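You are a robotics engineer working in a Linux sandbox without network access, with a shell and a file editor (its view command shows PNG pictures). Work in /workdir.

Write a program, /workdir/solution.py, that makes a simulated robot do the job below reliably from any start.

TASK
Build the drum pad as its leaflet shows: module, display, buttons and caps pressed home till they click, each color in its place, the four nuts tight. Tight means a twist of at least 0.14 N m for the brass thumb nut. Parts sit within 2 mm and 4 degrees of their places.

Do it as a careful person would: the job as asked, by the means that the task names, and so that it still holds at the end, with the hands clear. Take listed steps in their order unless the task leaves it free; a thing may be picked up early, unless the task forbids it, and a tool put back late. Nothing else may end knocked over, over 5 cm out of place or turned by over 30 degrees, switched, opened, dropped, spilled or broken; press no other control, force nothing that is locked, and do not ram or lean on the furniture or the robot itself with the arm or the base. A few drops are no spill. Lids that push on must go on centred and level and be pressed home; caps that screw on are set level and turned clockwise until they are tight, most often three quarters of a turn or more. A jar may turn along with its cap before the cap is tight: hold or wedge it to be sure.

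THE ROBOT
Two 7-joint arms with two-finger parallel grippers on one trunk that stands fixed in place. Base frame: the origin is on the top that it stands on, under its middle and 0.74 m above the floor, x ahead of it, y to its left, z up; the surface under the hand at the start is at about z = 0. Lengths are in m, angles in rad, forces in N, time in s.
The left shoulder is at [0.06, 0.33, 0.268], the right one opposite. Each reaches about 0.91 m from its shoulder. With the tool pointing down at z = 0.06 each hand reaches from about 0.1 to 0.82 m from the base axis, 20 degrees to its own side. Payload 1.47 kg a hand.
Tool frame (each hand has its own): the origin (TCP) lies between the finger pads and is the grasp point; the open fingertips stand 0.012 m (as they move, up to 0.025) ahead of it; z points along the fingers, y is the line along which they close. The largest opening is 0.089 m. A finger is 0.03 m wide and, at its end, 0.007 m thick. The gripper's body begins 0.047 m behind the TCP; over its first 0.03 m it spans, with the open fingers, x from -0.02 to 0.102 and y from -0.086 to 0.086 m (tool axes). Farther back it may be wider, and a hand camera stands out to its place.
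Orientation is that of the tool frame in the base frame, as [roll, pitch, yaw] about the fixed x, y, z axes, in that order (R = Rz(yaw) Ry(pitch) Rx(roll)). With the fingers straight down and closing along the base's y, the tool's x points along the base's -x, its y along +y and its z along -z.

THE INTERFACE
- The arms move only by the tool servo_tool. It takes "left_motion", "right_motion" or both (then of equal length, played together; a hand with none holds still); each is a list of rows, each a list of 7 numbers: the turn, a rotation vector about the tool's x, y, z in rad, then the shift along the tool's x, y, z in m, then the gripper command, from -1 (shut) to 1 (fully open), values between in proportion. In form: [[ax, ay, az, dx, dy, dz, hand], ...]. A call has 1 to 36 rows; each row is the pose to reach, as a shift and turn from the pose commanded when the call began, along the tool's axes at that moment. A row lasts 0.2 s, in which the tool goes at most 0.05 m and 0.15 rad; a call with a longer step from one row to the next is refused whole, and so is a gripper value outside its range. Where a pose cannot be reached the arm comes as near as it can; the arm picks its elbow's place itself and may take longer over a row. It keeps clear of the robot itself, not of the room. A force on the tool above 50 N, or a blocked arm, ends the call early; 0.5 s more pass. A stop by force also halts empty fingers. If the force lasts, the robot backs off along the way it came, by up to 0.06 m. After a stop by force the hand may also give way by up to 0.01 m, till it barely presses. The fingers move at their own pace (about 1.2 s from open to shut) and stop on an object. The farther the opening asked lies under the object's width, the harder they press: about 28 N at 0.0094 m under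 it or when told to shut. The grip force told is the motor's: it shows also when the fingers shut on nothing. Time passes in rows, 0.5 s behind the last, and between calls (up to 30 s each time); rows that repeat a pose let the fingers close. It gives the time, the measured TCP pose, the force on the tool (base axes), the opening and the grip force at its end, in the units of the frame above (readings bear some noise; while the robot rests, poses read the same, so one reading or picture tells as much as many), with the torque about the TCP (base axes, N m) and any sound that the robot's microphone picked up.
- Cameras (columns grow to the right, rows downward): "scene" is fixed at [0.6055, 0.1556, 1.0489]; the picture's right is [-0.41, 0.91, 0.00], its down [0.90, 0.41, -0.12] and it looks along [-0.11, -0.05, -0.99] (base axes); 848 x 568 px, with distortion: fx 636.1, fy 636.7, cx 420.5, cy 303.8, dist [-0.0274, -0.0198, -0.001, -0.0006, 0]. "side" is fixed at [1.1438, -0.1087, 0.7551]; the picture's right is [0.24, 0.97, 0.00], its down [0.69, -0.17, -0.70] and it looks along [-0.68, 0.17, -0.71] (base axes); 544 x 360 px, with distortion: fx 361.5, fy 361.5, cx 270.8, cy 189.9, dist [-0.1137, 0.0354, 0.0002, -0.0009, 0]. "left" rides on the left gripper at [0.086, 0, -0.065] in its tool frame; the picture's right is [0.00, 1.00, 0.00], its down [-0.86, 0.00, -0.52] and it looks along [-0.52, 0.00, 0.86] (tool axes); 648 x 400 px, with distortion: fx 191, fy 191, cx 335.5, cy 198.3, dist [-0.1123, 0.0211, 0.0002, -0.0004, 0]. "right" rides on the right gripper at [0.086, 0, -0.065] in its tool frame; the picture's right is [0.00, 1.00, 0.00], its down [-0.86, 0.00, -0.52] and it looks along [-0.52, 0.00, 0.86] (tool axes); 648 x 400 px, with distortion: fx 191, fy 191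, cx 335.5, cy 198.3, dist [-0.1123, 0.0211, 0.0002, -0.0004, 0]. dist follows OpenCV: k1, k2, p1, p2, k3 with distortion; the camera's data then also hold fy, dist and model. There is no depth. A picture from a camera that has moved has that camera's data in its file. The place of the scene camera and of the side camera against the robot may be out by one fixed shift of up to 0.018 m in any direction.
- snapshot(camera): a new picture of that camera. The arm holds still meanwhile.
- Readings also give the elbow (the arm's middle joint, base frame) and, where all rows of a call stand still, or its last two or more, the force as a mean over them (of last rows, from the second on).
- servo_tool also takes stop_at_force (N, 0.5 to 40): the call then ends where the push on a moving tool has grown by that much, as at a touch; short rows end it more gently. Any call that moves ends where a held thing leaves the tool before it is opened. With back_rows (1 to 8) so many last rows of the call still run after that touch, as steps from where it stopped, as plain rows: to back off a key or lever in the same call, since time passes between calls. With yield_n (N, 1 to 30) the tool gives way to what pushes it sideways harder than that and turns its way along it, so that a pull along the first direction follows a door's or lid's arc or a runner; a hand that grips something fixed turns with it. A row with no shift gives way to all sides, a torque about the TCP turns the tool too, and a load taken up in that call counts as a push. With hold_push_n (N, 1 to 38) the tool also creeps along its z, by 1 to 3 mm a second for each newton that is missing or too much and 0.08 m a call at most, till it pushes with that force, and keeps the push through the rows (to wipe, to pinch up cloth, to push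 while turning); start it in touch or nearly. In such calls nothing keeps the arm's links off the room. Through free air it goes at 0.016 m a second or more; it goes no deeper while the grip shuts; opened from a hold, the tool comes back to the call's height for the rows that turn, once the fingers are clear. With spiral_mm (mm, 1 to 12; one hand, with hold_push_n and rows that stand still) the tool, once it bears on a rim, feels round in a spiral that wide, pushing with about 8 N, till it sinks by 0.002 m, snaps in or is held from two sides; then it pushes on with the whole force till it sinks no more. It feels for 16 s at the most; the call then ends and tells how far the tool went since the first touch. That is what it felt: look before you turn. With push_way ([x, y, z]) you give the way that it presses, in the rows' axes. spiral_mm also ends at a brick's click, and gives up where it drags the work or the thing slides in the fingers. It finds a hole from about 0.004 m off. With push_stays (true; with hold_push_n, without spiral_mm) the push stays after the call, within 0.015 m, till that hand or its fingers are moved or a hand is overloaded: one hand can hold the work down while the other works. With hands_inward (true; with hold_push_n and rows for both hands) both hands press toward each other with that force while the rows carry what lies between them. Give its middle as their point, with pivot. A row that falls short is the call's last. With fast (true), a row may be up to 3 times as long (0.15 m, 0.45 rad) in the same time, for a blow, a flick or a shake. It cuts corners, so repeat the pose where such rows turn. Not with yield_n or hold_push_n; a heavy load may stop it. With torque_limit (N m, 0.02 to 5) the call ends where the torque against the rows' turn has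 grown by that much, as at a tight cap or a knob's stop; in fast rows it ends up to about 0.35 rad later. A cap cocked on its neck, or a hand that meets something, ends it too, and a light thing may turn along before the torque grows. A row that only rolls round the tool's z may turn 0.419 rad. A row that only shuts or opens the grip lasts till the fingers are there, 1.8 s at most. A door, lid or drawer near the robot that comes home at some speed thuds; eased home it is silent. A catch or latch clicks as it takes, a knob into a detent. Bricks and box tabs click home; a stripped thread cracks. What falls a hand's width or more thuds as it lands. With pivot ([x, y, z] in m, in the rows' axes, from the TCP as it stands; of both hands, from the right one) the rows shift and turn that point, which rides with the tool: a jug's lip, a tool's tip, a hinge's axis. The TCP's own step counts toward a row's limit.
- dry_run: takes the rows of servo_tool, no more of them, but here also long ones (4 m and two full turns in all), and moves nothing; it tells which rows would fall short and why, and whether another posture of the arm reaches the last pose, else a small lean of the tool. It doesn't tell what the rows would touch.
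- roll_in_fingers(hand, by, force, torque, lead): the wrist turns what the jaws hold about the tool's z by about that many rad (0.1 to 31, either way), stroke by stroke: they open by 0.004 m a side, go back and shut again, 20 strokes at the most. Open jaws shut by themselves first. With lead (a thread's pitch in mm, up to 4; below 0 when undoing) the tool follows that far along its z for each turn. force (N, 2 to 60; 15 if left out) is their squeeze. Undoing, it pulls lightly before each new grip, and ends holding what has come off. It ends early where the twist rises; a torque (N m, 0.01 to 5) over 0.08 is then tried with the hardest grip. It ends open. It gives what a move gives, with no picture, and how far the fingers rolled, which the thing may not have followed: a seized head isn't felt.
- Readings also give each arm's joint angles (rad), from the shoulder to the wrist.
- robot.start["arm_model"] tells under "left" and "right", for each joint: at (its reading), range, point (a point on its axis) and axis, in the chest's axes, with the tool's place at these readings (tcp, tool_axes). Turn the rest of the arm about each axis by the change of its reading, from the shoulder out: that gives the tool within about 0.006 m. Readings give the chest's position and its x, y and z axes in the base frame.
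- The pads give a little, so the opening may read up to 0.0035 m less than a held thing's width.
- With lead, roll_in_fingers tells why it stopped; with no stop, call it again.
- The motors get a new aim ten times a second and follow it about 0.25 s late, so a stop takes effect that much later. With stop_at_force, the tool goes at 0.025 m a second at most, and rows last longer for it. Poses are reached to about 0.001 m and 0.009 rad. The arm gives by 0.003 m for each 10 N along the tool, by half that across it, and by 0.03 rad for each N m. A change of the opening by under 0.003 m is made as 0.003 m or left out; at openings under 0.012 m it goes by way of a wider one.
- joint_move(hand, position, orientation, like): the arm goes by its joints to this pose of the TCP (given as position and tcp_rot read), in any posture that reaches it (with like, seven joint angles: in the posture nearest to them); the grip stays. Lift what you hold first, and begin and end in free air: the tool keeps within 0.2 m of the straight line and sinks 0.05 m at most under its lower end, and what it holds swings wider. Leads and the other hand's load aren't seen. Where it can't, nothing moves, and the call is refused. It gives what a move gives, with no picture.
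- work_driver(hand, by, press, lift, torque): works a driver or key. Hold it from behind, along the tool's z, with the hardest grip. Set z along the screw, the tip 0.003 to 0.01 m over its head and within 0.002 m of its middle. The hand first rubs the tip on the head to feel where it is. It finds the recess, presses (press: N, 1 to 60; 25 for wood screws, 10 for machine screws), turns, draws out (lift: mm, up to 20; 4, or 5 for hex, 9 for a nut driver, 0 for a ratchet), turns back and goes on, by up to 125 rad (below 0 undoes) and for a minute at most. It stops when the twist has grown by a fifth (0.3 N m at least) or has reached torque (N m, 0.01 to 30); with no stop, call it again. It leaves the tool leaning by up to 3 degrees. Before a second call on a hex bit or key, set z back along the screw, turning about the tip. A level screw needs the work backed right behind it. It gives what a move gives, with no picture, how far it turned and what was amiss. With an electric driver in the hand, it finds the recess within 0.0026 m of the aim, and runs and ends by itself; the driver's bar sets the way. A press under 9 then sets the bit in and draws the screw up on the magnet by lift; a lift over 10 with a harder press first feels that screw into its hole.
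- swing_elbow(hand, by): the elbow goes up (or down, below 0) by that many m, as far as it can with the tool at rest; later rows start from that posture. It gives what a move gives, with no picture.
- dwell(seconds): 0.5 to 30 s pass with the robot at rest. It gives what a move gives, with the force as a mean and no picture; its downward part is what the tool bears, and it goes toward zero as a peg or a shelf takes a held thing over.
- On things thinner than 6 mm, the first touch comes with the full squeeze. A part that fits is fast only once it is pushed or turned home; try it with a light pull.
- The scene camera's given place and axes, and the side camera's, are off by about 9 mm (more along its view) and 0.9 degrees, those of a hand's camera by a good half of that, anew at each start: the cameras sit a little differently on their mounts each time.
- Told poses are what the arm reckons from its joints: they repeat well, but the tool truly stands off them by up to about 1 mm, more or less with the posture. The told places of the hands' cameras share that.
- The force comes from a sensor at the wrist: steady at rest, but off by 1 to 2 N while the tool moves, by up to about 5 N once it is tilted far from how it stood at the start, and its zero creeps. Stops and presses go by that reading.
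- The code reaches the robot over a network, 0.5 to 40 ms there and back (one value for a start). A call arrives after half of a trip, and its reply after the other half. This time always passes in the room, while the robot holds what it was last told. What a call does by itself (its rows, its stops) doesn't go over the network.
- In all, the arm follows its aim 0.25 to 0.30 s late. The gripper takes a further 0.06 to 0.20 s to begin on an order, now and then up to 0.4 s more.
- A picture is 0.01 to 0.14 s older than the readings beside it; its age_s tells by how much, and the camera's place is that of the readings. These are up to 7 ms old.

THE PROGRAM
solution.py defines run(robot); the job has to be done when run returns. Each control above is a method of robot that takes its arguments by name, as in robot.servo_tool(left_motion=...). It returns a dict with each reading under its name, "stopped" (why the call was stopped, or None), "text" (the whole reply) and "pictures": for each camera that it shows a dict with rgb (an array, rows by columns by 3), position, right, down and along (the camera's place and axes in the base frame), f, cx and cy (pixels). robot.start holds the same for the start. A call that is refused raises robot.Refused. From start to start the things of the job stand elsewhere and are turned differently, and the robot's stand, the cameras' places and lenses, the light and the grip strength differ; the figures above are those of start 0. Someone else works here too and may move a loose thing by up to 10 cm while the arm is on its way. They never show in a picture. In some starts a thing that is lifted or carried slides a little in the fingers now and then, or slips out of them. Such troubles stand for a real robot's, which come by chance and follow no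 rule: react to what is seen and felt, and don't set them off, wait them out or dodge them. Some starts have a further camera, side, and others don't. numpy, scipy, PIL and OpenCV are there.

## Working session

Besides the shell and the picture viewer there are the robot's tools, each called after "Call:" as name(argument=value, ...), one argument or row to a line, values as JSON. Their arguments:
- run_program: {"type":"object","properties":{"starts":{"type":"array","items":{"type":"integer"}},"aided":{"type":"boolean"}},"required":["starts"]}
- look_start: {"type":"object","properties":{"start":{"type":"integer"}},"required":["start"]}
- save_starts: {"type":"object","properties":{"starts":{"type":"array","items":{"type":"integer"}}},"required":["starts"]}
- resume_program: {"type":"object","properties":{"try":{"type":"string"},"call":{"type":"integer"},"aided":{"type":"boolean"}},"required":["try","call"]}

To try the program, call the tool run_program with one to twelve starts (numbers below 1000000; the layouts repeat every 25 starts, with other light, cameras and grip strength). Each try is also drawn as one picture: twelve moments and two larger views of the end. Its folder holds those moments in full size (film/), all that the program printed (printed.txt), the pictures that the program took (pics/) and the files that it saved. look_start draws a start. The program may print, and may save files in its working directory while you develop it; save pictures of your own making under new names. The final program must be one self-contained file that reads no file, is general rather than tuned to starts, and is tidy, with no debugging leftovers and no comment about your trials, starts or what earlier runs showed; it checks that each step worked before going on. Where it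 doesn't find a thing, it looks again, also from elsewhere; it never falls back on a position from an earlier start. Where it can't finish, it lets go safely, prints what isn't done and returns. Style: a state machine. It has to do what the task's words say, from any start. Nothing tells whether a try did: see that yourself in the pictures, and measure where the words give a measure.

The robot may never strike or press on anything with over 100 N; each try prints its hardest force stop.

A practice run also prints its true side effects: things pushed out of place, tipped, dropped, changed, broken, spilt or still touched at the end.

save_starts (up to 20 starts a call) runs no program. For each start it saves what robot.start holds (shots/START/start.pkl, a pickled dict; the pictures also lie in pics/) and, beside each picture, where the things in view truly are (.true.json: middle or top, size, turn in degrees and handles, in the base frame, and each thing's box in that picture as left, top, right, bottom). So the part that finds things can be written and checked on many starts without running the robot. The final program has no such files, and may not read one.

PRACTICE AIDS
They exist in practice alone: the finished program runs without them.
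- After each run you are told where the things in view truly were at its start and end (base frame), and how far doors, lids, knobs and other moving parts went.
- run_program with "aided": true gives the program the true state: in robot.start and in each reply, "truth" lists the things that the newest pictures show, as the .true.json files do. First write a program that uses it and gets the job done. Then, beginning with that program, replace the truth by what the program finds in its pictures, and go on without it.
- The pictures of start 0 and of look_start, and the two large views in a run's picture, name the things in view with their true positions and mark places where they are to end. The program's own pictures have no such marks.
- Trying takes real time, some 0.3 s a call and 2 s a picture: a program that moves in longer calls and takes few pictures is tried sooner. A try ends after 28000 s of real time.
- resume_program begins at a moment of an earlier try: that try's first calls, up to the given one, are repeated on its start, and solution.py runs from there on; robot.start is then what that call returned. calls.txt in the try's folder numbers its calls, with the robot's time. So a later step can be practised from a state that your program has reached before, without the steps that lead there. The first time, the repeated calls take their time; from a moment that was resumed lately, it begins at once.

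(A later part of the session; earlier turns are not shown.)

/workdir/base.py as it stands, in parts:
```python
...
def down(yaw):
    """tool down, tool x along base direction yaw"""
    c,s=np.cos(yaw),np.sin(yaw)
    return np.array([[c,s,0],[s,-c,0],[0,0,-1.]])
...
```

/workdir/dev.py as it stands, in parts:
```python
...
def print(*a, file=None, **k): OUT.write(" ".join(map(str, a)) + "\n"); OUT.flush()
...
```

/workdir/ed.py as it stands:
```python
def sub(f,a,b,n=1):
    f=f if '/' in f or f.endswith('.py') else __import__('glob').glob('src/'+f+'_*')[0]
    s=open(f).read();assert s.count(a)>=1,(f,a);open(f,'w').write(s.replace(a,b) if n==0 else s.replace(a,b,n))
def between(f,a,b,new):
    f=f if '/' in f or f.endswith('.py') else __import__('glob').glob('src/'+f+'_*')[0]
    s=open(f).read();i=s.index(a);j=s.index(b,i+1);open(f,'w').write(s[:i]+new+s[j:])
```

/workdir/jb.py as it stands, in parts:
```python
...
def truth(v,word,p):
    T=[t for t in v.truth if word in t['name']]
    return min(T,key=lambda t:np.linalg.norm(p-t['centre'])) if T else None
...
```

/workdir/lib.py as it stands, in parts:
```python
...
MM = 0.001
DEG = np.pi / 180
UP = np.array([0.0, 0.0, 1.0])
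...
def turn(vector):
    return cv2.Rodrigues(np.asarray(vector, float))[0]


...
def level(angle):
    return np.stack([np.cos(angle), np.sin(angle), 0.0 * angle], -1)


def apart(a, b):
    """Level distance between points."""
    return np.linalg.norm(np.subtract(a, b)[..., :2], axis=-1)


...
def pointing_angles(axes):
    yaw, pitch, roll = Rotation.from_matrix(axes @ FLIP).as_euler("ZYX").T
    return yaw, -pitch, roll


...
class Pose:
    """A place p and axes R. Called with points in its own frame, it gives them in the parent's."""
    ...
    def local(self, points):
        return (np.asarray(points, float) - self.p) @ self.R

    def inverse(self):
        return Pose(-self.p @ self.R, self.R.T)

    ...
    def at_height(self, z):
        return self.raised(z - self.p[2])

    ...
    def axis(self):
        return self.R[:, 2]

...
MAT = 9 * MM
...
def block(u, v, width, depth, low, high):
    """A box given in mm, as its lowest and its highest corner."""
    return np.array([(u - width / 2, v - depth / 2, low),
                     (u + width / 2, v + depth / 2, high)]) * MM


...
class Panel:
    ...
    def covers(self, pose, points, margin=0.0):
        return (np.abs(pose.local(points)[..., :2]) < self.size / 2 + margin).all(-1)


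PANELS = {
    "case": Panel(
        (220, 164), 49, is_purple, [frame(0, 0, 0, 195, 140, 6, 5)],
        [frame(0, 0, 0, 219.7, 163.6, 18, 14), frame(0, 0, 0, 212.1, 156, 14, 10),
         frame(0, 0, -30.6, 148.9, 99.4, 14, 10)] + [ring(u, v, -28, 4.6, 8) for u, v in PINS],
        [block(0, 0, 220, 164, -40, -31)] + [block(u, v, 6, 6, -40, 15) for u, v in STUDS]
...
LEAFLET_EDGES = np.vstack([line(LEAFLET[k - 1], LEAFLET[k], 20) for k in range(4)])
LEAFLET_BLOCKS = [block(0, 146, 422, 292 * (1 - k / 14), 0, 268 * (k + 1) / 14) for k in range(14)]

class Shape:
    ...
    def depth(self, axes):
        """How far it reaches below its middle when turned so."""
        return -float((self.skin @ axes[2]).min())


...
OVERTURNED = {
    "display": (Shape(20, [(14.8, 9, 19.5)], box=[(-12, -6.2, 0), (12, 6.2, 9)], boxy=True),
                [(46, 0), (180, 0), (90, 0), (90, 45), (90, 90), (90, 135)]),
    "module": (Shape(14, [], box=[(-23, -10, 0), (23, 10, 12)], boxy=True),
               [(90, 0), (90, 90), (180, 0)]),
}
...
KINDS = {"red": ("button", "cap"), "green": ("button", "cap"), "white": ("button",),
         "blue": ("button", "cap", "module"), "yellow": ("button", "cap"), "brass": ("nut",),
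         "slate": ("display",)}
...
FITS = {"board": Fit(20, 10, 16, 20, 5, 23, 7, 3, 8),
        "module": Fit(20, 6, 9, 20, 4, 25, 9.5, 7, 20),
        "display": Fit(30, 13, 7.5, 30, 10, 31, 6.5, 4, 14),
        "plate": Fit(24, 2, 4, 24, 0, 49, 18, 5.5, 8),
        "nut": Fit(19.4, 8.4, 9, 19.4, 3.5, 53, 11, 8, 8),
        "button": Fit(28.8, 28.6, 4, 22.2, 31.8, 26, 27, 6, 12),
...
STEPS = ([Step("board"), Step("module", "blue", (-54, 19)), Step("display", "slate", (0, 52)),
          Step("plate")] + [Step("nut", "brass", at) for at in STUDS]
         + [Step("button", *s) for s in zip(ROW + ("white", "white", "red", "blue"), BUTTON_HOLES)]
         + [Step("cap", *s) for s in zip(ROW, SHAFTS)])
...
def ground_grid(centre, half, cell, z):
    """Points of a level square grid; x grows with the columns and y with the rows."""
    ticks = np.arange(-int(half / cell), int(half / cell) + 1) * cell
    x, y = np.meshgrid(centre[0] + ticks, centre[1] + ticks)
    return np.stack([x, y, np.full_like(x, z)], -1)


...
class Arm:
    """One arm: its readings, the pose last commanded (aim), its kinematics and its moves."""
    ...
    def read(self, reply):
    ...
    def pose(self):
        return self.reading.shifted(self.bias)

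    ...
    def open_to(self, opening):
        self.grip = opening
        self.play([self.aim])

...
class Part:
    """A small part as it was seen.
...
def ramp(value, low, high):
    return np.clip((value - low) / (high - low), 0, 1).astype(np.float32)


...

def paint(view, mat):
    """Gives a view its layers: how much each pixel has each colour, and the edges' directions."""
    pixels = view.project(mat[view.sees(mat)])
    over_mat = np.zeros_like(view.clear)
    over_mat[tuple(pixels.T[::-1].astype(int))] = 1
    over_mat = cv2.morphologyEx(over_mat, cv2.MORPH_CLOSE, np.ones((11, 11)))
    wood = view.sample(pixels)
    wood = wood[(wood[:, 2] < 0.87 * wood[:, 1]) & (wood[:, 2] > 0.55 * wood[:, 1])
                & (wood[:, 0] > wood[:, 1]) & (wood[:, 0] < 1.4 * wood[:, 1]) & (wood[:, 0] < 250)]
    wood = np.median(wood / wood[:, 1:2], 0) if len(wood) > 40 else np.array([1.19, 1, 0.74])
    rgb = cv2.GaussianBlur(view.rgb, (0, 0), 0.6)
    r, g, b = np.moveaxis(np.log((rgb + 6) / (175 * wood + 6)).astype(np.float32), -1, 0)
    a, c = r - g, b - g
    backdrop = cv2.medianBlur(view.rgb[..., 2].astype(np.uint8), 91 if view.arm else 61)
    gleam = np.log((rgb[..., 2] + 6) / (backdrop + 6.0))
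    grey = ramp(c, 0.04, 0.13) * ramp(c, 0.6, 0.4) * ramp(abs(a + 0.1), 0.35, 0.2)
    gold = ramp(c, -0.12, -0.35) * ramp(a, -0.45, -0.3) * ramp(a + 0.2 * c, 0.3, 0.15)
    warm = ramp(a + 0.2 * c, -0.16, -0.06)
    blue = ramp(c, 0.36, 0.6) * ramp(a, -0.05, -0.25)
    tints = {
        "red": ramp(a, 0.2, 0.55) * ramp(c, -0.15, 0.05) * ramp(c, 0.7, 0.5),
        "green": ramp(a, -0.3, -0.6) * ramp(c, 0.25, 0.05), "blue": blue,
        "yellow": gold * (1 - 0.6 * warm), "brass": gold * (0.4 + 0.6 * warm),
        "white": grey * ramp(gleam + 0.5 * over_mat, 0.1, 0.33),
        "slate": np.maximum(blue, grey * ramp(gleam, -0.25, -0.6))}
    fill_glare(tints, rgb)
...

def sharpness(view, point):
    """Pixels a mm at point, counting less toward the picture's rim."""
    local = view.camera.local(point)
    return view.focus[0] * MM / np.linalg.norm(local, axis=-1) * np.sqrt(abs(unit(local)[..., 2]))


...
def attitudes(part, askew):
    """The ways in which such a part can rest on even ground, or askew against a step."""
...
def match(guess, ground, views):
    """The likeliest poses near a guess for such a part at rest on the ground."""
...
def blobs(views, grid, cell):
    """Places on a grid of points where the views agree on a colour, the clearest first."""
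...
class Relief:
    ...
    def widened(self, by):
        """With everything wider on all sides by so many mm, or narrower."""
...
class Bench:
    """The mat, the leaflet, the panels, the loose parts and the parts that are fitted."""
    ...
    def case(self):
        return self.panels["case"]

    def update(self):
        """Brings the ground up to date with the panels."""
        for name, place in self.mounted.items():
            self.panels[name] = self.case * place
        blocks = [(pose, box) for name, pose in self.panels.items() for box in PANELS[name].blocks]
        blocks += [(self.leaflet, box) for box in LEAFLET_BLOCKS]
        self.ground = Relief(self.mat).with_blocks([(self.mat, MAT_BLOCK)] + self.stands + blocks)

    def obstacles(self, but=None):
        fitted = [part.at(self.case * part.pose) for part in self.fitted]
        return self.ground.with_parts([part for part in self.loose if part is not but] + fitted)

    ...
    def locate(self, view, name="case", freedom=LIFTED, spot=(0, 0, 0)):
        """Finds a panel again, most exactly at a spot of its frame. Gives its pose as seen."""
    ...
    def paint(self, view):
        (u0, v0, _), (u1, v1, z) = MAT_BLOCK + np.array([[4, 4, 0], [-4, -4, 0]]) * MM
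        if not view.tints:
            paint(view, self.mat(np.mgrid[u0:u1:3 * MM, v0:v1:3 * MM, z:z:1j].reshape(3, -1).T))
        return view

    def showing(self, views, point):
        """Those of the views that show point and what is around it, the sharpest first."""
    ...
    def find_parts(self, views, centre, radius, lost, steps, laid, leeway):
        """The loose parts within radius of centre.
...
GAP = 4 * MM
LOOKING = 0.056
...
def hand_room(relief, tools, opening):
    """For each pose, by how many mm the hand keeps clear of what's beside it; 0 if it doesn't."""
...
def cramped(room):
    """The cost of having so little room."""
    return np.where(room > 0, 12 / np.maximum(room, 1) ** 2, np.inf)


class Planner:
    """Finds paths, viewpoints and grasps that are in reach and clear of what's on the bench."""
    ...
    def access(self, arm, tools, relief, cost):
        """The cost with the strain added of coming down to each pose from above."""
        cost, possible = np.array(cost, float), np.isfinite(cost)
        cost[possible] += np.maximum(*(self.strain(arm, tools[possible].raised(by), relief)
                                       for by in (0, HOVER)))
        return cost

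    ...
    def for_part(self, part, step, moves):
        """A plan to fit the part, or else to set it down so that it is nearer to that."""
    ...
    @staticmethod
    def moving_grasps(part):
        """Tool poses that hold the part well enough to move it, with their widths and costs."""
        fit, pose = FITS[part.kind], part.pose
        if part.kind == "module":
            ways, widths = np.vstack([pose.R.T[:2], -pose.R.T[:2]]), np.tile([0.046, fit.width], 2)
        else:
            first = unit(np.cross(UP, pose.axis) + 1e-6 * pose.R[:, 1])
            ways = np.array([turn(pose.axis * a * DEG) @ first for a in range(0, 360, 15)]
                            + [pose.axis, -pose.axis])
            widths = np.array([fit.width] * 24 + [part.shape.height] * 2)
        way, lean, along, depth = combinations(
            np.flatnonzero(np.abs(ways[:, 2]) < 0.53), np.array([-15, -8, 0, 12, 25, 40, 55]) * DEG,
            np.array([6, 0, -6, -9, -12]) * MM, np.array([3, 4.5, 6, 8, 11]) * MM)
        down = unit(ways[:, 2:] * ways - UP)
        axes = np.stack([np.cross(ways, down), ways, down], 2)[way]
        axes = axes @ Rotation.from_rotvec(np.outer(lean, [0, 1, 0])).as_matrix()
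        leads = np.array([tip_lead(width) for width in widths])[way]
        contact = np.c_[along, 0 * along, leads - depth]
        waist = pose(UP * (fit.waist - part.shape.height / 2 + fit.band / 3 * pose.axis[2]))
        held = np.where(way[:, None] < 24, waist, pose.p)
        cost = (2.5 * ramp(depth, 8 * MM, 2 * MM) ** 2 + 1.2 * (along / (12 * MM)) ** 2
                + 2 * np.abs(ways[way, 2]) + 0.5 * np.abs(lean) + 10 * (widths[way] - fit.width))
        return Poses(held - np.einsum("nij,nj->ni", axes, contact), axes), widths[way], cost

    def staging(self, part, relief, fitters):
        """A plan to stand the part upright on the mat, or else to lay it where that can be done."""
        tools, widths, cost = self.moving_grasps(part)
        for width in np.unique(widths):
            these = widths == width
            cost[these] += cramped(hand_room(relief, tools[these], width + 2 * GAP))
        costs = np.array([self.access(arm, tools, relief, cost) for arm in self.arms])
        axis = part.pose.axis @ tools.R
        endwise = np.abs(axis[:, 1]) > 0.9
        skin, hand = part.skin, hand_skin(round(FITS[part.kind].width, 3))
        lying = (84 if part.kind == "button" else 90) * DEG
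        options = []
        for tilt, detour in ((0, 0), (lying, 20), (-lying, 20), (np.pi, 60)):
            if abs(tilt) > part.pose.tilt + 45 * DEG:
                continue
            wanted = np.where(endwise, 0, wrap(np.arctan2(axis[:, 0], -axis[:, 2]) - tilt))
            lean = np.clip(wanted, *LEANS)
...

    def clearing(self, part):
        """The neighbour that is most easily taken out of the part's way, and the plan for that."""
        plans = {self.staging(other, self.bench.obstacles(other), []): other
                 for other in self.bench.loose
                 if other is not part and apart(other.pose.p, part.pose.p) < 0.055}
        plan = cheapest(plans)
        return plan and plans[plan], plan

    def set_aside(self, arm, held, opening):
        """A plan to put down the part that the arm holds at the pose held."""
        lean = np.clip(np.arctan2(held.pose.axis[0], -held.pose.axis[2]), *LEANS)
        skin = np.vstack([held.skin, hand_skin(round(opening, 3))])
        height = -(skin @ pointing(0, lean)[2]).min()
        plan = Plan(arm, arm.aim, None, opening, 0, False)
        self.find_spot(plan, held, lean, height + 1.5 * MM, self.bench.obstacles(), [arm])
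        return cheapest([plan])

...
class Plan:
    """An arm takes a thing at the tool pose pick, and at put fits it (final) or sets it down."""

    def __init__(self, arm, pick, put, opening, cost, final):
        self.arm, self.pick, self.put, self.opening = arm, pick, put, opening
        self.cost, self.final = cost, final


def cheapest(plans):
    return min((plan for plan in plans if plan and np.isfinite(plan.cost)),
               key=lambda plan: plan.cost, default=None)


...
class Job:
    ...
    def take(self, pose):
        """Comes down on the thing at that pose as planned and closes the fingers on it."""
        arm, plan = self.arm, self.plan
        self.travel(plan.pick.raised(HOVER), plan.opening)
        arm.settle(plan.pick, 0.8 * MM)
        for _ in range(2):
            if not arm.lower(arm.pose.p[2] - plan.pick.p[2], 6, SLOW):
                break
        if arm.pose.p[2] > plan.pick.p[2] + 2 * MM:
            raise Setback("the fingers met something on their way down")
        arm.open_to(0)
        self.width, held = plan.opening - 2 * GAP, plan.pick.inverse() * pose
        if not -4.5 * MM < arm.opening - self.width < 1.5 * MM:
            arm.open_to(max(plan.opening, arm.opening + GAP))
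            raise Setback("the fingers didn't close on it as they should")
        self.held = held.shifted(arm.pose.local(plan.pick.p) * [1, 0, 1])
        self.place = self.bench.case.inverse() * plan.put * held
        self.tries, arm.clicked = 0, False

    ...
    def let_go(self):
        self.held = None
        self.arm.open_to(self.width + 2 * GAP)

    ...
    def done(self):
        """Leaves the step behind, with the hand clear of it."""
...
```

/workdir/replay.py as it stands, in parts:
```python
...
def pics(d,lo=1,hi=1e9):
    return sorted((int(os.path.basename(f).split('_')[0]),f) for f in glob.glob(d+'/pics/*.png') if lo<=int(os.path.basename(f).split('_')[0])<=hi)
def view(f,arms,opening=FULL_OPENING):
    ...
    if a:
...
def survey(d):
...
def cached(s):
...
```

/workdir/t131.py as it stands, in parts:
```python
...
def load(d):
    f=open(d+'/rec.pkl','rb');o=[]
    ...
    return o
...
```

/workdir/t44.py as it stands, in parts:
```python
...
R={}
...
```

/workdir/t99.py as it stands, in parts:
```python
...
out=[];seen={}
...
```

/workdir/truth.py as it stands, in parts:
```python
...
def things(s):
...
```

View /workdir/v/a.png

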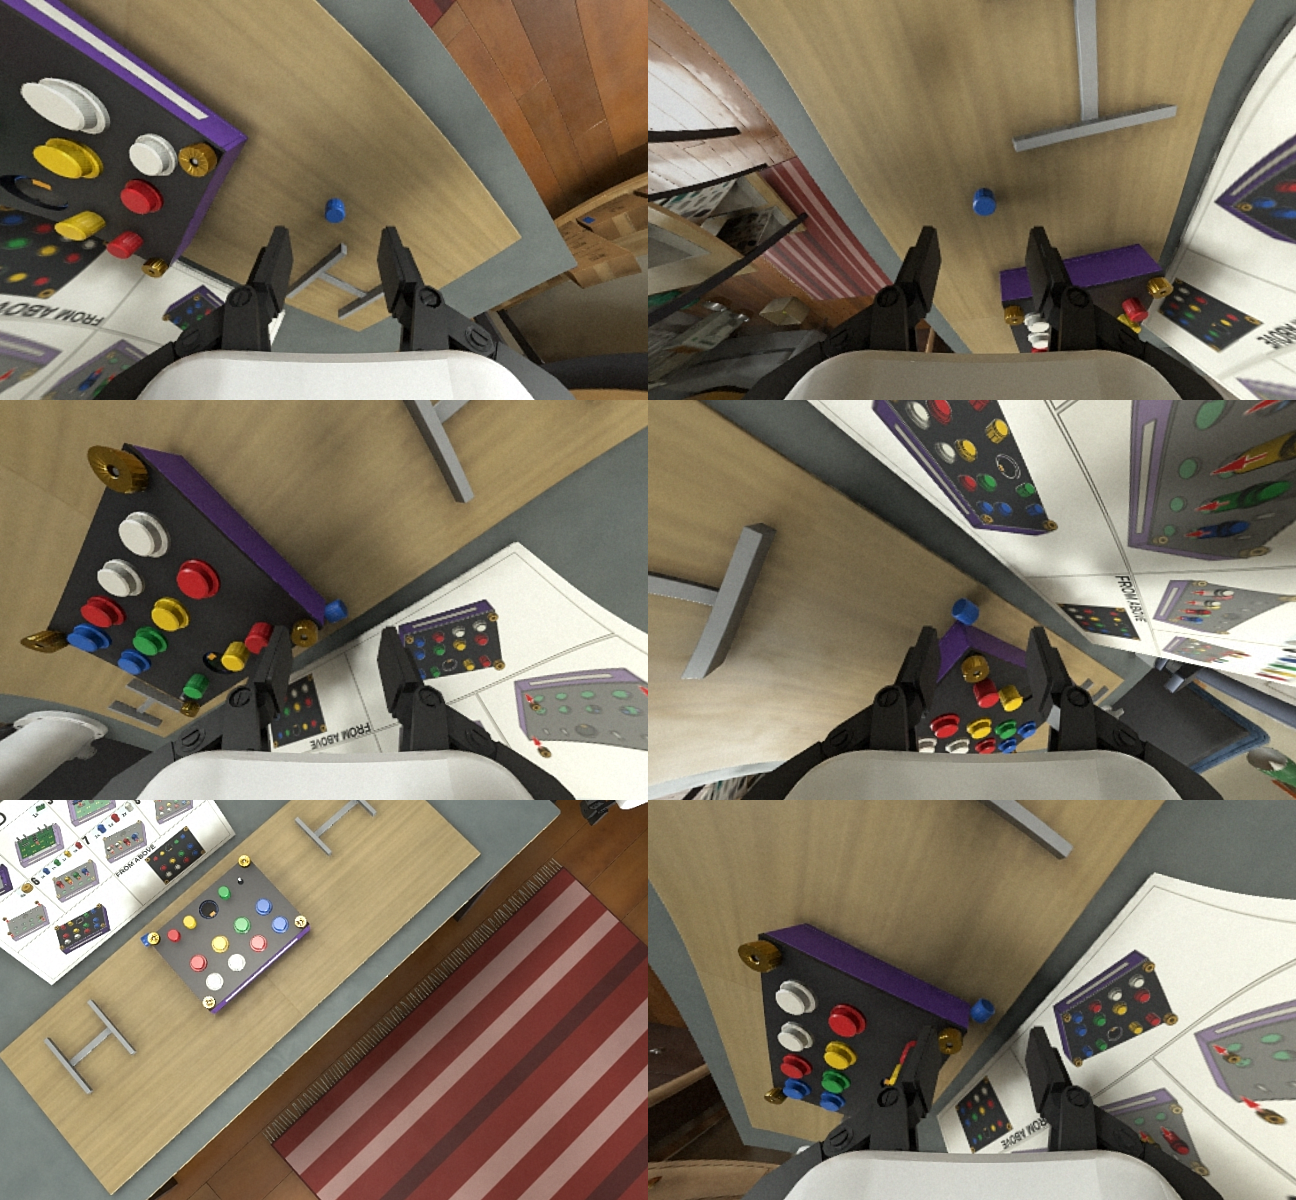

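```bash
cd /workdir && cat > t135.py <<'EOF'
from replay import *
d='runs/040_start137'
arms,b,V=survey(d)
b.mounted={'board':STEPS[0].place,'plate':STEPS[3].place}
for s in STEPS[4:-1]:b.fitted.append(Part(s.kind,s.colour,s.place))
b.update()
W=[b.paint(view(f,arms,LOOKING)) for _,f in pics(d,1312,1324)]
b.locate(W[0]);b.locate(W[-1])
p=b.case((-.12,.09,-.03));F=b.find_parts(W,p,.07,{'blue'},STEPS[-1:],None,0)
for q in F:print(q.kind,q.score,q.lead,q.pose.tilt/DEG,b.case.local(q.pose.p)/MM,b.case.R.T@q.pose.axis)
print('leaflet',b.case.local(b.leaflet.p)/MM,(b.leaflet.yaw-b.case.yaw)/DEG,b.leaflet.local(F[0].pose.p)/MM)
pickle.dump(({k:(p.p,p.R) for k,p in b.rests.items()},(b.case.p,b.case.R),(b.leaflet.p,b.leaflet.R),(F[0].pose.p,F[0].pose.R)),open('s137.pkl','wb'))
part=F[0];b.loose=[part];P=Planner(b,list(arms.values()));relief=b.obstacles(part)
tools,widths,cost=P.moving_grasps(part)
for w in np.unique(widths):
    t=tools[widths==w];room=hand_room(relief,t,w+2*GAP);print(w,len(t),np.unique(room,return_counts=True))
    for a in arms.values():print(a.side,np.isfinite(P.access(a,t,relief,0*room)).sum(),np.isfinite(P.access(a,t,relief,cramped(room))).sum())
EOF
OMP_NUM_THREADS=1 python3 t135.py; cat o1.txt; ls cal | wc -l
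```

```text
cap 0.792057147528229 0.1537471807739027 89.99673697343773 [-113.60266166   94.66438615  -30.8771945 ] [-0.97819697  0.20767928  0.00005695]
leaflet [-78.16551238 155.5691394  -49.00006595] 0.862176088441736 [-36.34958577 -60.36462732  18.12286869]
0.0176 350 (array([0.]), array([350]))
right 125 0
left 264 0
0.0184 1750 (array([0., 2.]), array([1749,    1]))
right 1086 1
left 609 0
81
8
```

```bash
cd /workdir
cat > t136.py <<'EOF'
from replay import *
import time,collections
rng=np.random.default_rng(int(sys.argv[1]));N=int(sys.argv[2]);out=[]
C=sorted(int(f[4:-4]) for f in glob.glob('cal/*.pkl'))
def bench(s,k):
    d,A,P,Lf,told=pickle.load(open('cal/%d.pkl'%s,'rb'));arms=[Arm(Rb,x) for x in A]
    b=Bench({n:Pose(*p) for n,p in P.items()},Pose(*Lf))
    b.mounted={st.kind:st.place for st in STEPS[:k] if st.kind in PANELS}
    b.fitted=[Part(st.kind,st.colour,st.place) for st in STEPS[:k] if st.kind not in PANELS];b.update()
    return b,Planner(b,arms)
def sample():
    s=int(rng.choice(C));k=int(rng.choice([1,2]+list(range(4,20))));b,P=bench(s,k);st=STEPS[k];rel=b.obstacles()
    while True:
        part=Part(st.kind,st.colour,Pose());u,v=rng.uniform(-.2,.2),rng.uniform(-.12,.2)
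        if st.kind in OVERTURNED:
            part=Part(st.kind,st.colour,Pose(),rng.random()<.6);A=attitudes(part,False);R=A[rng.integers(len(A))]
        else:
            tilt=rng.choice([0,180,84 if st.kind=='button' else 90],p=[.3,.3,.4] if st.kind=='nut' else [.1,.1,.8]);R=turn(UP*rng.uniform(0,7))@turn([0,tilt*DEG,0])
        p=b.mat((u,v,0));z=float(rel(p))
        if min(abs(z-l) for l in(0,MAT,.053,.025))>1*MM:continue
        part.pose=Pose(p,R).at_height(z+part.shape.depth(R));sk=part.skin
        if (rel(sk)>sk[:,2]+.3*MM).any() or (rel(sk)<z-MM).any():continue
        if not (rel.widened(5)(sk)>sk[:,2]+2*MM).any():continue
        where='plate' if z>.05 else 'board' if z>.02 else 'table' if z<.005 else 'wall' if PANELS['case'].covers(b.case,p,.03) else 'mat'
        b.loose=[part];return s,k,b,P,part,where
if __name__=='__main__':
    for i in range(N):
        s,k,b,P,part,where=sample();t=time.time();plan=P.for_part(part,STEPS[k],0)
        out.append((s,k,part.pose.p,part.pose.R,part.overturned,where,bool(plan)))
        pickle.dump(out,open('o136_%s.pkl'%sys.argv[1],'wb'))
    c=collections.Counter((o[5],STEPS[o[1]].kind,o[6]) for o in out)
    for w,k in sorted({x[:2] for x in c}):print(w,k,c[w,k,False],'/',c[w,k,False]+c[w,k,True])
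EOF
time OMP_NUM_THREADS=1 timeout 560 python3 t136.py 1 150; ls cal | wc -l
```

```text
board display 1 / 1
mat button 0 / 1
mat display 0 / 1
mat module 0 / 2
plate button 0 / 27
plate cap 3 / 17
plate nut 1 / 7
table button 1 / 17
table cap 1 / 5
table display 0 / 1
table module 1 / 1
table nut 5 / 11
wall button 1 / 26
wall cap 3 / 9
wall display 1 / 7
wall module 0 / 4
wall nut 5 / 13
81
real	4m38.824s
user	2m59.639s
sys	0m5.087s
```

```bash
cd /workdir && cat > t137.py <<'EOF'
import sys;sys.argv=[0,'1','0']
exec(open('t136.py').read().split("if __name__")[0])
def cases():
    for f in sorted(glob.glob('o136_*.pkl')):
        for s,k,p,R,ov,where,ok in pickle.load(open(f,'rb')):
            if ok:continue
            b,P=bench(s,k);part=Part(STEPS[k].kind,STEPS[k].colour,Pose(p,R),ov);b.loose=[part];yield s,k,b,P,part,where
if __name__=='__main__':
  for s,k,b,P,part,where in cases():
    relief=b.obstacles(part);tools,widths,cost=P.moving_grasps(part);n=m=0
    for w in np.unique(widths):
        t=tools[widths==w];room=hand_room(relief,t,w+2*GAP);n+=(room>0).sum()
        m+=sum(np.isfinite(P.access(a,t,relief,cramped(room))).sum() for a in P.arms)
    print(s%25,k,part.kind,where,'uv',(b.case.local(part.pose.p)/MM).round()[:2],'leaf',(b.leaflet.local(part.pose.p)/MM).round()[:2],'axis',(b.case.R.T@part.pose.axis).round(1),'room',n,'access',m)
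EOF
OMP_NUM_THREADS=1 python3 t137.py; ls cal | wc -l; ls done134
```

```text
1 5 nut table uv [ 56. 138.] leaf [127. -14.] axis [ 0.9 -0.5  0. ] room 0 access 0
16 1 module table uv [-145.  195.] leaf [-129.  -22.] axis [0.7 0.7 0. ] room 0 access 0
19 6 nut plate uv [57. 59.] leaf [106. -93.] axis [0.8 0.6 0. ] room 0 access 0
0 5 nut wall uv [-4. 96.] leaf [ 94. -90.] axis [ 0.8 -0.7  0. ] room 0 access 0
22 2 display board uv [-57.  38.] leaf [-108. -136.] axis [-0.5  0.9  0. ] room 0 access 0
19 17 cap plate uv [75. 72.] leaf [125. -81.] axis [0.1 1.  0. ] room 0 access 0
0 5 nut table uv [-22. 186.] leaf [ 54. -10.] axis [0.4 0.9 0. ] room 0 access 0
1 4 nut table uv [ 41. 140.] leaf [112. -11.] axis [ 1.  -0.2  0. ] room 0 access 0
3 17 cap plate uv [ 48. -40.] leaf [  35. -209.] axis [-0.5  0.9  0. ] room 0 access 0
23 6 nut wall uv [-121.   39.] leaf [ -20. -115.] axis [-0.5 -0.9  0. ] room 0 access 0
1 7 nut table uv [ 27. 129.] leaf [ 98. -22.] axis [0.6 0.8 0. ] room 0 access 0
5 2 display wall uv [127.  61.] leaf [ 56. -93.] axis [ 0.4 -0.6  0.7] room 0 access 0
12 18 cap wall uv [89. 92.] leaf [167. -51.] axis [ 0. -1.  0.] room 0 access 0
9 16 cap wall uv [ 50. -98.] leaf [  74. -278.] axis [-0.7  0.7  0. ] room 0 access 0
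23 5 nut wall uv [-83. -96.] leaf [  23. -247.] axis [ 0.7 -0.8  0. ] room 0 access 0
19 9 button wall uv [-133.   23.] leaf [ -85. -122.] axis [ 0.9 -0.4  0.1] room 0 access 0
8 16 cap plate uv [-90.  49.] leaf [ -39. -132.] axis [-1.  -0.1  0. ] room 0 access 0
0 6 nut wall uv [-56. -96.] leaf [  86. -292.] axis [-0.8  0.6  0. ] room 0 access 0
23 19 cap table uv [ 70. 133.] leaf [166. -11.] axis [-0.  0. -1.] room 2 access 0
23 18 cap wall uv [66. 96.] leaf [164. -49.] axis [ 0.1 -1.   0. ] room 0 access 0
23 7 nut table uv [-127.  141.] leaf [-31. -13.] axis [ 0.3 -0.9  0. ] room 0 access 0
20 6 nut wall uv [-123.  -49.] leaf [ -32. -219.] axis [-0.5 -0.9  0. ] room 0 access 0
13 9 button table uv [-40. 138.] leaf [-132.  -16.] axis [ 0. -0. -1.] room 11 access 0
81
done134
```

```bash
cd /workdir && cat > p1.py <<'EOF'
from ed import *
sub('g','''    def moving_grasps(part):
        """Tool poses that hold the part well enough to move it, with their widths and costs."""
        fit, pose = FITS[part.kind], part.pose
        if part.kind == "module":''','''    def moving_grasps(part, anyhow):
        """Tool poses that hold the part well enough to move it, with their widths and costs."""
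        fit, pose = FITS[part.kind], part.pose
        if anyhow:
            ways = level(np.arange(0, 360, 15) * DEG)
            widths = 2 * np.abs((part.skin - pose.p) @ ways.T).max(0).round(3)
        elif part.kind == "module":''')
sub('g','''        held = np.where(way[:, None] < 24, waist, pose.p)''','''        held = np.where(anyhow | (way[:, None] >= 24), pose.p, waist)''')
sub('g','''    def staging(self, part, relief, fitters):
        """A plan to stand the part upright on the mat, or else to lay it where that can be done."""
        tools, widths, cost = self.moving_grasps(part)''','''    def staging(self, part, relief, fitters, anyhow=False):
        """A plan to stand the part upright on the mat, or else to lay it where that can be done.

        With anyhow it may be pinched across its corners, so that it turns in the fingers.
        """
        tools, widths, cost = self.moving_grasps(part, anyhow)''')
sub('g','''        endwise = np.abs(axis[:, 1]) > 0.9''','''        endwise = anyhow | (np.abs(axis[:, 1]) > 0.9)''')
between('g','''    def clearing(self, part):''','''    def set_aside''','''    def clearing(self, part):
        """What to move if the part is hemmed in, a neighbour or else itself, and the plan."""
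        plans = {self.staging(other, self.bench.obstacles(other), []): other
                 for other in self.bench.loose
                 if other is not part and apart(other.pose.p, part.pose.p) < 0.055}
        plan = cheapest(plans)
        if plan:
            return plans[plan], plan
        plan = self.staging(part, self.bench.obstacles(part), [], anyhow=True)
        if plan:
            plan.width = min(FITS[part.kind].neck, part.shape.height)
        return part, plan

''')
sub('g','''    """An arm takes a thing at the tool pose pick, and at put fits it (final) or sets it down."""
''','''    """An arm takes a thing at the tool pose pick, and at put fits it (final) or sets it down.

    The fingers come down with opening and close on the thing to width at the least.
    """
''')
sub('g','''        self.cost, self.final = cost, final''','''        self.cost, self.final, self.width = cost, final, opening - 2 * GAP''')
sub('h','''        self.width, held = plan.opening - 2 * GAP, plan.pick.inverse() * pose
        if not -4.5 * MM < arm.opening - self.width < 1.5 * MM:''','''        self.width, held = plan.width, plan.pick.inverse() * pose
        if not plan.width - 4.5 * MM < arm.opening < plan.opening - 2 * GAP + 1.5 * MM:''')
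sub('h','''        self.arm.open_to(self.width + 2 * GAP)''','''        self.arm.open_to(max(self.width, self.arm.opening) + 2 * GAP)''')
EOF
python3 p1.py && cat src/*.py > lib.py && cat > t138.py <<'EOF'
exec(open('t137.py').read().split("\nif __name__")[0])
def more():
    rests,case,leaf,pose=pickle.load(open('s137.pkl','rb'));b,P=bench(137,19);b.panels['case']=Pose(*case);b.update();part=Part('cap','blue',Pose(*pose));b.loose=[part];yield 137,19,b,P,part,'wall'
import itertools
for s,k,b,P,part,where in itertools.chain(more(),cases()):
    t=time.time();_,plan=P.clearing(part)
    print(s%25,k,part.kind,where,'uv',(b.case.local(part.pose.p)/MM).round()[:2],'leaf',(b.leaflet.local(part.pose.p)/MM).round()[:2],'axis',(b.case.R.T@part.pose.axis).round(1),
      plan and '%s c%.0f open %.0f lean %d at %s'%(plan.arm.side,plan.cost,plan.opening/MM,pointing_angles(plan.pick.R)[1]/DEG,(plan.pick.local(part.pose.p)/MM).round()),'%.1fs'%(time.time()-t))
EOF
OMP_NUM_THREADS=1 python3 t138.py
```

```text
12 19 cap wall uv [-114.   95.] leaf [-36. -60.] axis [-1.   0.2  0. ] left c32 open 34 lean 0 at [ 6. -0. 19.] 1.5s
1 5 nut table uv [ 56. 138.] leaf [127. -14.] axis [ 0.9 -0.5  0. ] None 0.2s
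16 1 module table uv [-145.  195.] leaf [-129.  -22.] axis [0.7 0.7 0. ] left c32 open 54 lean 0 at [-6. -0. 17.] 1.2s
19 6 nut plate uv [57. 59.] leaf [106. -93.] axis [0.8 0.6 0. ] right c30 open 32 lean 0 at [ 0.  0. 17.] 1.5s
0 5 nut wall uv [-4. 96.] leaf [ 94. -90.] axis [ 0.8 -0.7  0. ] left c32 open 30 lean 0 at [-9.  0. 21.] 1.3s
22 2 display board uv [-57.  38.] leaf [-108. -136.] axis [-0.5  0.9  0. ] None 0.2s
19 17 cap plate uv [75. 72.] leaf [125. -81.] axis [0.1 1.  0. ] left c33 open 34 lean 11 at [-12.   0.  17.] 1.3s
0 5 nut table uv [-22. 186.] leaf [ 54. -10.] axis [0.4 0.9 0. ] left c32 open 28 lean 0 at [-12.   0.  19.] 1.3s
1 4 nut table uv [ 41. 140.] leaf [112. -11.] axis [ 1.  -0.2  0. ] None 0.2s
3 17 cap plate uv [ 48. -40.] leaf [  35. -209.] axis [-0.5  0.9  0. ] right c33 open 34 lean 0 at [-9. -0. 21.] 1.4s
23 6 nut wall uv [-121.   39.] leaf [ -20. -115.] axis [-0.5 -0.9  0. ] left c33 open 30 lean 0 at [-12.   0.  21.] 1.5s
1 7 nut table uv [ 27. 129.] leaf [ 98. -22.] axis [0.6 0.8 0. ] None 0.2s
5 2 display wall uv [127.  61.] leaf [ 56. -93.] axis [ 0.4 -0.6  0.7] right c31 open 42 lean -7 at [-6.  0. 17.] 1.3s
12 18 cap wall uv [89. 92.] leaf [167. -51.] axis [ 0. -1.  0.] None 0.2s
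9 16 cap wall uv [ 50. -98.] leaf [  74. -278.] axis [-0.7  0.7  0. ] right c32 open 34 lean -7 at [-6.  0. 21.] 1.4s
23 5 nut wall uv [-83. -96.] leaf [  23. -247.] axis [ 0.7 -0.8  0. ] right c32 open 32 lean -7 at [-6.  0. 19.] 1.5s
19 9 button wall uv [-133.   23.] leaf [ -85. -122.] axis [ 0.9 -0.4  0.1] left c30 open 44 lean -7 at [-6.  0. 16.] 1.5s
8 16 cap plate uv [-90.  49.] leaf [ -39. -132.] axis [-1.  -0.1  0. ] right c35 open 32 lean 0 at [-12.  -0.  19.] 1.4s
0 6 nut wall uv [-56. -96.] leaf [  86. -292.] axis [-0.8  0.6  0. ] right c32 open 30 lean -7 at [-9. -0. 21.] 1.5s
23 19 cap table uv [ 70. 133.] leaf [166. -11.] axis [-0.  0. -1.] None 0.2s
23 18 cap wall uv [66. 96.] leaf [164. -49.] axis [ 0.1 -1.   0. ] left c34 open 28 lean 11 at [ 6. -0. 22.] 1.4s
23 7 nut table uv [-127.  141.] leaf [-31. -13.] axis [ 0.3 -0.9  0. ] None 0.2s
20 6 nut wall uv [-123.  -49.] leaf [ -32. -219.] axis [-0.5 -0.9  0. ] left c32 open 28 lean -7 at [-9.  0. 21.] 1.5s
13 9 button table uv [-40. 138.] leaf [-132.  -16.] axis [ 0. -0. -1.] right c32 open 36 lean -7 at [-6.  0. 19.] 1.6s
```

```bash
cd /workdir && cat > t139.py <<'EOF'
exec(open('t137.py').read().split("\nif __name__")[0])
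S=np.linspace(0,1,21)**2
LEAFLET_BLOCKS[:]=[block(0,146,422,292*(1-a),0,268*b) for a,b in zip(S,S[1:])]
for s,k,b,P,part,where in cases():
    if where!='table':continue
    t=time.time();reg=P.for_part(part,STEPS[k],0);_,plan=P.clearing(part)
    print(s%25,k,part.kind,where,'uv',(b.case.local(part.pose.p)/MM).round()[:2],'leaf',(b.leaflet.local(part.pose.p)/MM).round()[:2],'axis',(b.case.R.T@part.pose.axis).round(1),bool(reg),
      plan and '%s c%.0f open %.0f lean %d at %s'%(plan.arm.side,plan.cost,plan.opening/MM,pointing_angles(plan.pick.R)[1]/DEG,(plan.pick.local(part.pose.p)/MM).round()),'%.1fs'%(time.time()-t))
EOF
OMP_NUM_THREADS=1 python3 t139.py
```

```text
1 5 nut table uv [ 56. 138.] leaf [127. -14.] axis [ 0.9 -0.5  0. ] False None 0.4s
16 1 module table uv [-145.  195.] leaf [-129.  -22.] axis [0.7 0.7 0. ] True left c32 open 54 lean 0 at [-6. -0. 17.] 2.3s
0 5 nut table uv [-22. 186.] leaf [ 54. -10.] axis [0.4 0.9 0. ] True left c32 open 28 lean 0 at [-12.   0.  17.] 2.7s
1 4 nut table uv [ 41. 140.] leaf [112. -11.] axis [ 1.  -0.2  0. ] False None 0.3s
1 7 nut table uv [ 27. 129.] leaf [ 98. -22.] axis [0.6 0.8 0. ] False right c33 open 32 lean 24 at [-9. -0. 21.] 1.5s
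23 19 cap table uv [ 70. 133.] leaf [166. -11.] axis [-0.  0. -1.] False None 0.4s
23 7 nut table uv [-127.  141.] leaf [-31. -13.] axis [ 0.3 -0.9  0. ] False None 0.3s
13 9 button table uv [-40. 138.] leaf [-132.  -16.] axis [ 0. -0. -1.] True right c31 open 36 lean -7 at [-6.  0. 19.] 2.8s
```

```bash
cd /workdir && cat > p1.py <<'EOF'
from ed import *
sub('b','''LEAFLET_BLOCKS = [block(0, 146, 422, 292 * (1 - k / 14), 0, 268 * (k + 1) / 14) for k in range(14)]''',
'''LEAFLET_BLOCKS = [block(0, 146, 422, 292 * (1 - low), 0, 268 * high)
                  for low, high in itertools.pairwise(np.linspace(0, 1, 21) ** 2)]''')
EOF
python3 p1.py && cat src/*.py > lib.py
cat truth.py | head -20; ls shots/3/pics; python3 - <<'EOF'
import json;t=json.load(open('/workdir/shots/3/pics/000_scene.true.json'));print(str(t)[:600])
EOF
```

```text
import json,glob,pickle,numpy as np
def things(s):
    out=[]
    for f in sorted(glob.glob(f'shots/{s}/pics/*.true.json')):
        for t in json.load(open(f))['things']:
            if not any(t['name']==o['name'] and t['centre']==o['centre'] for o in out): out.append(t)
    return out
000_left.json
000_left.png
000_left.true.json
000_right.json
000_right.png
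000_right.true.json
000_scene.json
000_scene.png
000_scene.true.json
000_side.json
000_side.png
000_side.true.json
{'time_s': 0.0, 'things': [{'name': 'encoder board', 'centre': [0.448, 0.225, 0.045], 'size': [0.18, 0.132, 0.044], 'yaw': 90.0, 'tilt': 0, 'foot_top_z': [0.023, 0.067], 'box': [392, 139, 513, 249]}, {'name': 'face plate', 'centre': [0.465, -0.36, 0.025], 'size': [0.22, 0.164, 0.004], 'yaw': 90.0, 'tilt': 0, 'foot_top_z': [0.023, 0.027], 'box': [111, 317, 269, 470]}, {'name': 'controller module', 'centre': [0.672, -0.261, 0.016], 'size': [0.046, 0.02, 0.014], 'yaw': -107.0, 'tilt': 0, 'foot_top_z': [0.009, 0.023], 'box': [291, 445, 321, 465]}, {'name': 'round display', 'centre': [0.589, -0.249
```

```bash
cd /workdir && cat > t140.py <<'EOF'
from replay import *
import truth,re
src=open('lib.py').read();base=src[src.index('def paint(view, mat)'):src.index('def sharpness')]
old='warm = ramp(a + 0.2 * c, -0.16, -0.06)'
VAR={'now':base}
if old in base:
  VAR['v1']=base.replace(old,'''vivid = gold * c ** 4 + 1e-6
    warm = ramp(cv2.GaussianBlur(vivid * (a + 0.2 * c), (0, 0), 2) / cv2.GaussianBlur(vivid, (0, 0), 2), -0.16, -0.06)''')
  VAR['v2']=base.replace(old,'warm = ramp(cv2.erode(cv2.GaussianBlur(a + 0.2 * c, (0, 0), 1), np.ones((5, 5))), -0.18, -0.08)')
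C=sorted(int(f[4:-4]) for f in glob.glob('cal/*.pkl'));R={}
for s in C[int(sys.argv[1])::2]:
    d,arms,b,V=cached(s);T=[t for t in truth.things(s%25) if 'nut' in t['name'] or 'button' in t['name']]
    grid=ground_grid(b.case.p,0.67,3*MM,0);grid[...,2]=b.ground.widened(-4)(grid)+9*MM
    for name in sys.argv[2:]:
        exec(VAR[name])
        for v in V:v.tints=None;b.paint(v)
        K=dict(KINDS);KINDS={c:K[c] for c in('yellow','brass')};B=blobs(V,grid,3*MM);KINDS=K;rows=[]
        for rise,c,pt in B:
            u,v,_=b.mat.local(pt)
            if abs(u)>.58 or not -.26<v<.24 or pt[2]>.075 or b.ground(pt)>MAT+MM or any(PANELS[n].covers(p,pt,4*MM) for n,p in b.panels.items()):continue
            sh=b.showing(V,pt)
            if len(sh)<2:continue
            for kind in KINDS[c]:
                F=match(Part(kind,c,Pose(pt)),b.ground,sh)
                if F:
                    f=max(F,key=lambda f:f.score);t=min(T,key=lambda t:apart(np.array(t['centre']),f.pose.p));e=apart(np.array(t['centre']),f.pose.p)
                    rows.append((kind,float(f.score),f.pose.p,rise,(t['name'].split()[-1],tuple(t['centre'])) if e<(.02 if 'button' in t['name'] else .014) else None))
        R.setdefault(name,{})[s]=rows
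    pickle.dump(R,open('o140_%s.pkl'%sys.argv[1],'wb'))
EOF
cat > t141.py <<'EOF'
import pickle,numpy as np,collections
R=collections.defaultdict(dict)
for k in(0,1):
    for n,r in pickle.load(open('o140_%d.pkl'%k,'rb')).items():R[n].update(r)
for n,r in R.items():
    M=collections.defaultdict(list)
    for s,rows in r.items():
        O=collections.defaultdict(lambda:collections.defaultdict(float));free=[x for x in rows if x[4] is None and x[0]=='cap']
        cap=max(free,key=lambda x:x[1])[2] if free else np.zeros(3)
        for kind,sc,p,rise,o in rows:
            o=o or (('cap',0) if np.linalg.norm(p-cap)<.02 else ('none',0));O[o][kind]=max(O[o][kind],sc)
        yb=max([o for o in O if o[0]=='button'],key=lambda o:O[o]['button'],default=None)
        if sum(o[0]=='nut' for o in O)<4:print('  nut missing',n,s)
        for o,S in O.items():
            if o[0]=='button' and o!=yb:o=('none',0)
            if o[0]=='none':M['false'].append((-max(S.values()),s));continue
            own=S[o[0]];M[o[0]].append((own,s))
            for k in('nut','cap','button'):
                if k!=o[0]:M[o[0]+'-'+k].append((own-S[k],s))
    print(n,len(r))
    for k,v in sorted(M.items()):v.sort();print('  %-11s med %.2f'%(k,np.median([x[0] for x in v])),' '.join('%.2f(%d)'%x for x in v[:5]))
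EOF
export OMP_NUM_THREADS=1; rm -f done140; nohup sh -c 'python3 t140.py 0 now v1 v2 > o1.txt 2>&1 & python3 t140.py 1 now v1 v2 > o2.txt 2>&1; wait; touch done140' >/dev/null 2>&1 &
sleep 420; cd /workdir; cat o1.txt o2.txt; python3 t141.py
```

```text
now 6
  button      med 0.85 0.77(54) 0.82(53) 0.83(51) 0.86(55) 0.87(50)
  button-cap  med 0.33 0.27(55) 0.31(50) 0.32(52) 0.34(53) 0.40(51)
  button-nut  med 0.85 0.77(54) 0.82(53) 0.83(51) 0.86(55) 0.87(50)
  cap         med 0.79 0.73(55) 0.74(51) 0.77(53) 0.80(54) 0.89(50)
  cap-button  med 0.63 0.51(55) 0.60(54) 0.61(51) 0.66(50) 0.68(52)
  cap-nut     med 0.79 0.73(55) 0.74(51) 0.77(53) 0.80(54) 0.89(50)
  false       med -0.66 -0.89(52) -0.84(50) -0.79(54) -0.78(51) -0.78(51)
  nut         med 0.66 0.37(54) 0.45(51) 0.45(54) 0.55(53) 0.57(53)
  nut-button  med 0.66 0.37(54) 0.45(51) 0.45(54) 0.55(53) 0.57(53)
  nut-cap     med 0.39 0.14(54) 0.32(50) 0.32(52) 0.32(53) 0.32(55)
v1 6
  button      med 0.85 0.77(54) 0.82(53) 0.83(51) 0.86(55) 0.87(50)
  button-cap  med 0.33 0.27(55) 0.31(50) 0.32(52) 0.34(53) 0.40(51)
  button-nut  med 0.85 0.77(54) 0.82(53) 0.83(51) 0.86(55) 0.87(50)
  cap         med 0.79 0.73(55) 0.74(51) 0.77(53) 0.80(54) 0.89(50)
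  cap-button  med 0.63 0.51(55) 0.60(54) 0.61(51) 0.66(50) 0.68(52)
  cap-nut     med 0.79 0.73(55) 0.74(51) 0.77(53) 0.80(54) 0.89(50)
  false       med -0.66 -0.89(52) -0.84(50) -0.79(54) -0.78(51) -0.78(51)
  nut         med 0.66 0.37(54) 0.45(51) 0.45(54) 0.55(53) 0.57(53)
  nut-button  med 0.66 0.37(54) 0.45(51) 0.45(54) 0.55(53) 0.57(53)
  nut-cap     med 0.39 0.14(54) 0.32(50) 0.32(52) 0.32(53) 0.32(55)
v2 6
  button      med 0.85 0.77(54) 0.82(53) 0.83(51) 0.86(55) 0.87(50)
  button-cap  med 0.33 0.27(55) 0.31(50) 0.32(52) 0.34(53) 0.40(51)
  button-nut  med 0.85 0.77(54) 0.82(53) 0.83(51) 0.86(55) 0.87(50)
  cap         med 0.79 0.73(55) 0.74(51) 0.77(53) 0.80(54) 0.89(50)
  cap-button  med 0.63 0.51(55) 0.60(54) 0.61(51) 0.66(50) 0.68(52)
  cap-nut     med 0.79 0.73(55) 0.74(51) 0.77(53) 0.80(54) 0.89(50)
  false       med -0.66 -0.89(52) -0.84(50) -0.79(54) -0.78(51) -0.78(51)
  nut         med 0.66 0.37(54) 0.45(51) 0.45(54) 0.55(53) 0.57(53)
  nut-button  med 0.66 0.37(54) 0.45(51) 0.45(54) 0.55(53) 0.57(53)
  nut-cap     med 0.39 0.14(54) 0.32(50) 0.32(52) 0.32(53) 0.32(55)
```

```bash
cd /workdir && pkill -f t140.py; sleep 1; sed -i '1s/.*/exec(open("replay.py").read())/' t140.py; sed -i 's/^C=sorted(int(f\[4:-4\]) for f in glob.glob(.cal\/\*.pkl.))/C=sorted((int(f[4:-4]) for f in glob.glob("cal\/*.pkl")),key=lambda s:(s not in(128,212,222,228),-s))/' t140.py; grep -n "^C=" t140.py
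export OMP_NUM_THREADS=1; rm -f done140 o140_*; nohup sh -c 'python3 t140.py 0 now v1 v2 > o1.txt 2>&1 & python3 t140.py 1 now v1 v2 > o2.txt 2>&1; wait; touch done140' >/dev/null 2>&1 &
sleep 500; cd /workdir; cat o1.txt o2.txt; python3 t141.py
```

```text
10:C=sorted((int(f[4:-4]) for f in glob.glob("cal/*.pkl")),key=lambda s:(s not in(128,212,222,228),-s));R={}
  nut missing now 218
  nut missing now 118
now 40
  button      med 0.61 0.39(212) 0.42(128) 0.42(228) 0.46(206) 0.46(123)
  button-cap  med 0.26 -0.04(228) 0.00(128) 0.07(217) 0.10(123) 0.13(242)
  button-nut  med 0.50 0.17(128) 0.17(228) 0.20(217) 0.27(206) 0.32(205)
  cap         med 0.70 0.57(213) 0.57(222) 0.62(208) 0.62(206) 0.63(214)
  cap-button  med 0.62 0.34(242) 0.38(208) 0.39(204) 0.42(206) 0.44(124)
  cap-nut     med 0.34 0.16(222) 0.17(125) 0.20(209) 0.22(214) 0.23(121)
  nut         med 0.66 0.34(222) 0.39(204) 0.40(216) 0.41(214) 0.42(216)
  nut-button  med 0.66 0.34(222) 0.39(204) 0.40(216) 0.41(214) 0.42(216)
  nut-cap     med 0.38 0.10(216) 0.14(222) 0.16(116) 0.17(204) 0.20(121)
  nut missing v1 218
  nut missing v1 118
v1 40
  button      med 0.68 0.41(212) 0.48(128) 0.49(228) 0.52(206) 0.54(123)
  button-cap  med 0.33 0.05(228) 0.05(128) 0.13(217) 0.17(123) 0.21(242)
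  button-nut  med 0.63 0.23(228) 0.28(217) 0.33(206) 0.36(208) 0.41(212)
  cap         med 0.74 0.61(213) 0.62(222) 0.65(208) 0.65(209) 0.66(125)
  cap-button  med 0.52 0.35(242) 0.40(208) 0.42(216) 0.42(250) 0.43(124)
  cap-nut     med 0.41 0.20(125) 0.23(209) 0.24(222) 0.28(121) 0.28(118)
  nut         med 0.66 0.34(222) 0.39(204) 0.41(216) 0.41(214) 0.42(216)
  nut-button  med 0.66 0.34(222) 0.39(204) 0.41(216) 0.41(214) 0.42(216)
  nut-cap     med 0.39 0.11(216) 0.14(222) 0.16(116) 0.17(204) 0.20(121)
  nut missing v2 218
  nut missing v2 118
v2 40
  button      med 0.68 0.40(212) 0.47(228) 0.49(128) 0.51(206) 0.52(123)
  button-cap  med 0.34 0.03(228) 0.06(128) 0.11(217) 0.15(123) 0.20(223)
  button-nut  med 0.61 0.21(228) 0.27(217) 0.32(206) 0.37(208) 0.40(212)
  cap         med 0.74 0.61(222) 0.62(213) 0.65(208) 0.65(206) 0.66(125)
  cap-button  med 0.53 0.35(242) 0.40(208) 0.42(204) 0.44(124) 0.44(216)
  cap-nut     med 0.40 0.20(125) 0.22(222) 0.28(214) 0.29(208) 0.30(121)
  nut         med 0.66 0.34(222) 0.38(204) 0.39(216) 0.40(216) 0.41(214)
  nut-button  med 0.66 0.34(222) 0.38(204) 0.39(216) 0.40(216) 0.41(214)
  nut-cap     med 0.37 0.07(216) 0.14(222) 0.15(116) 0.17(204) 0.17(216)
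```

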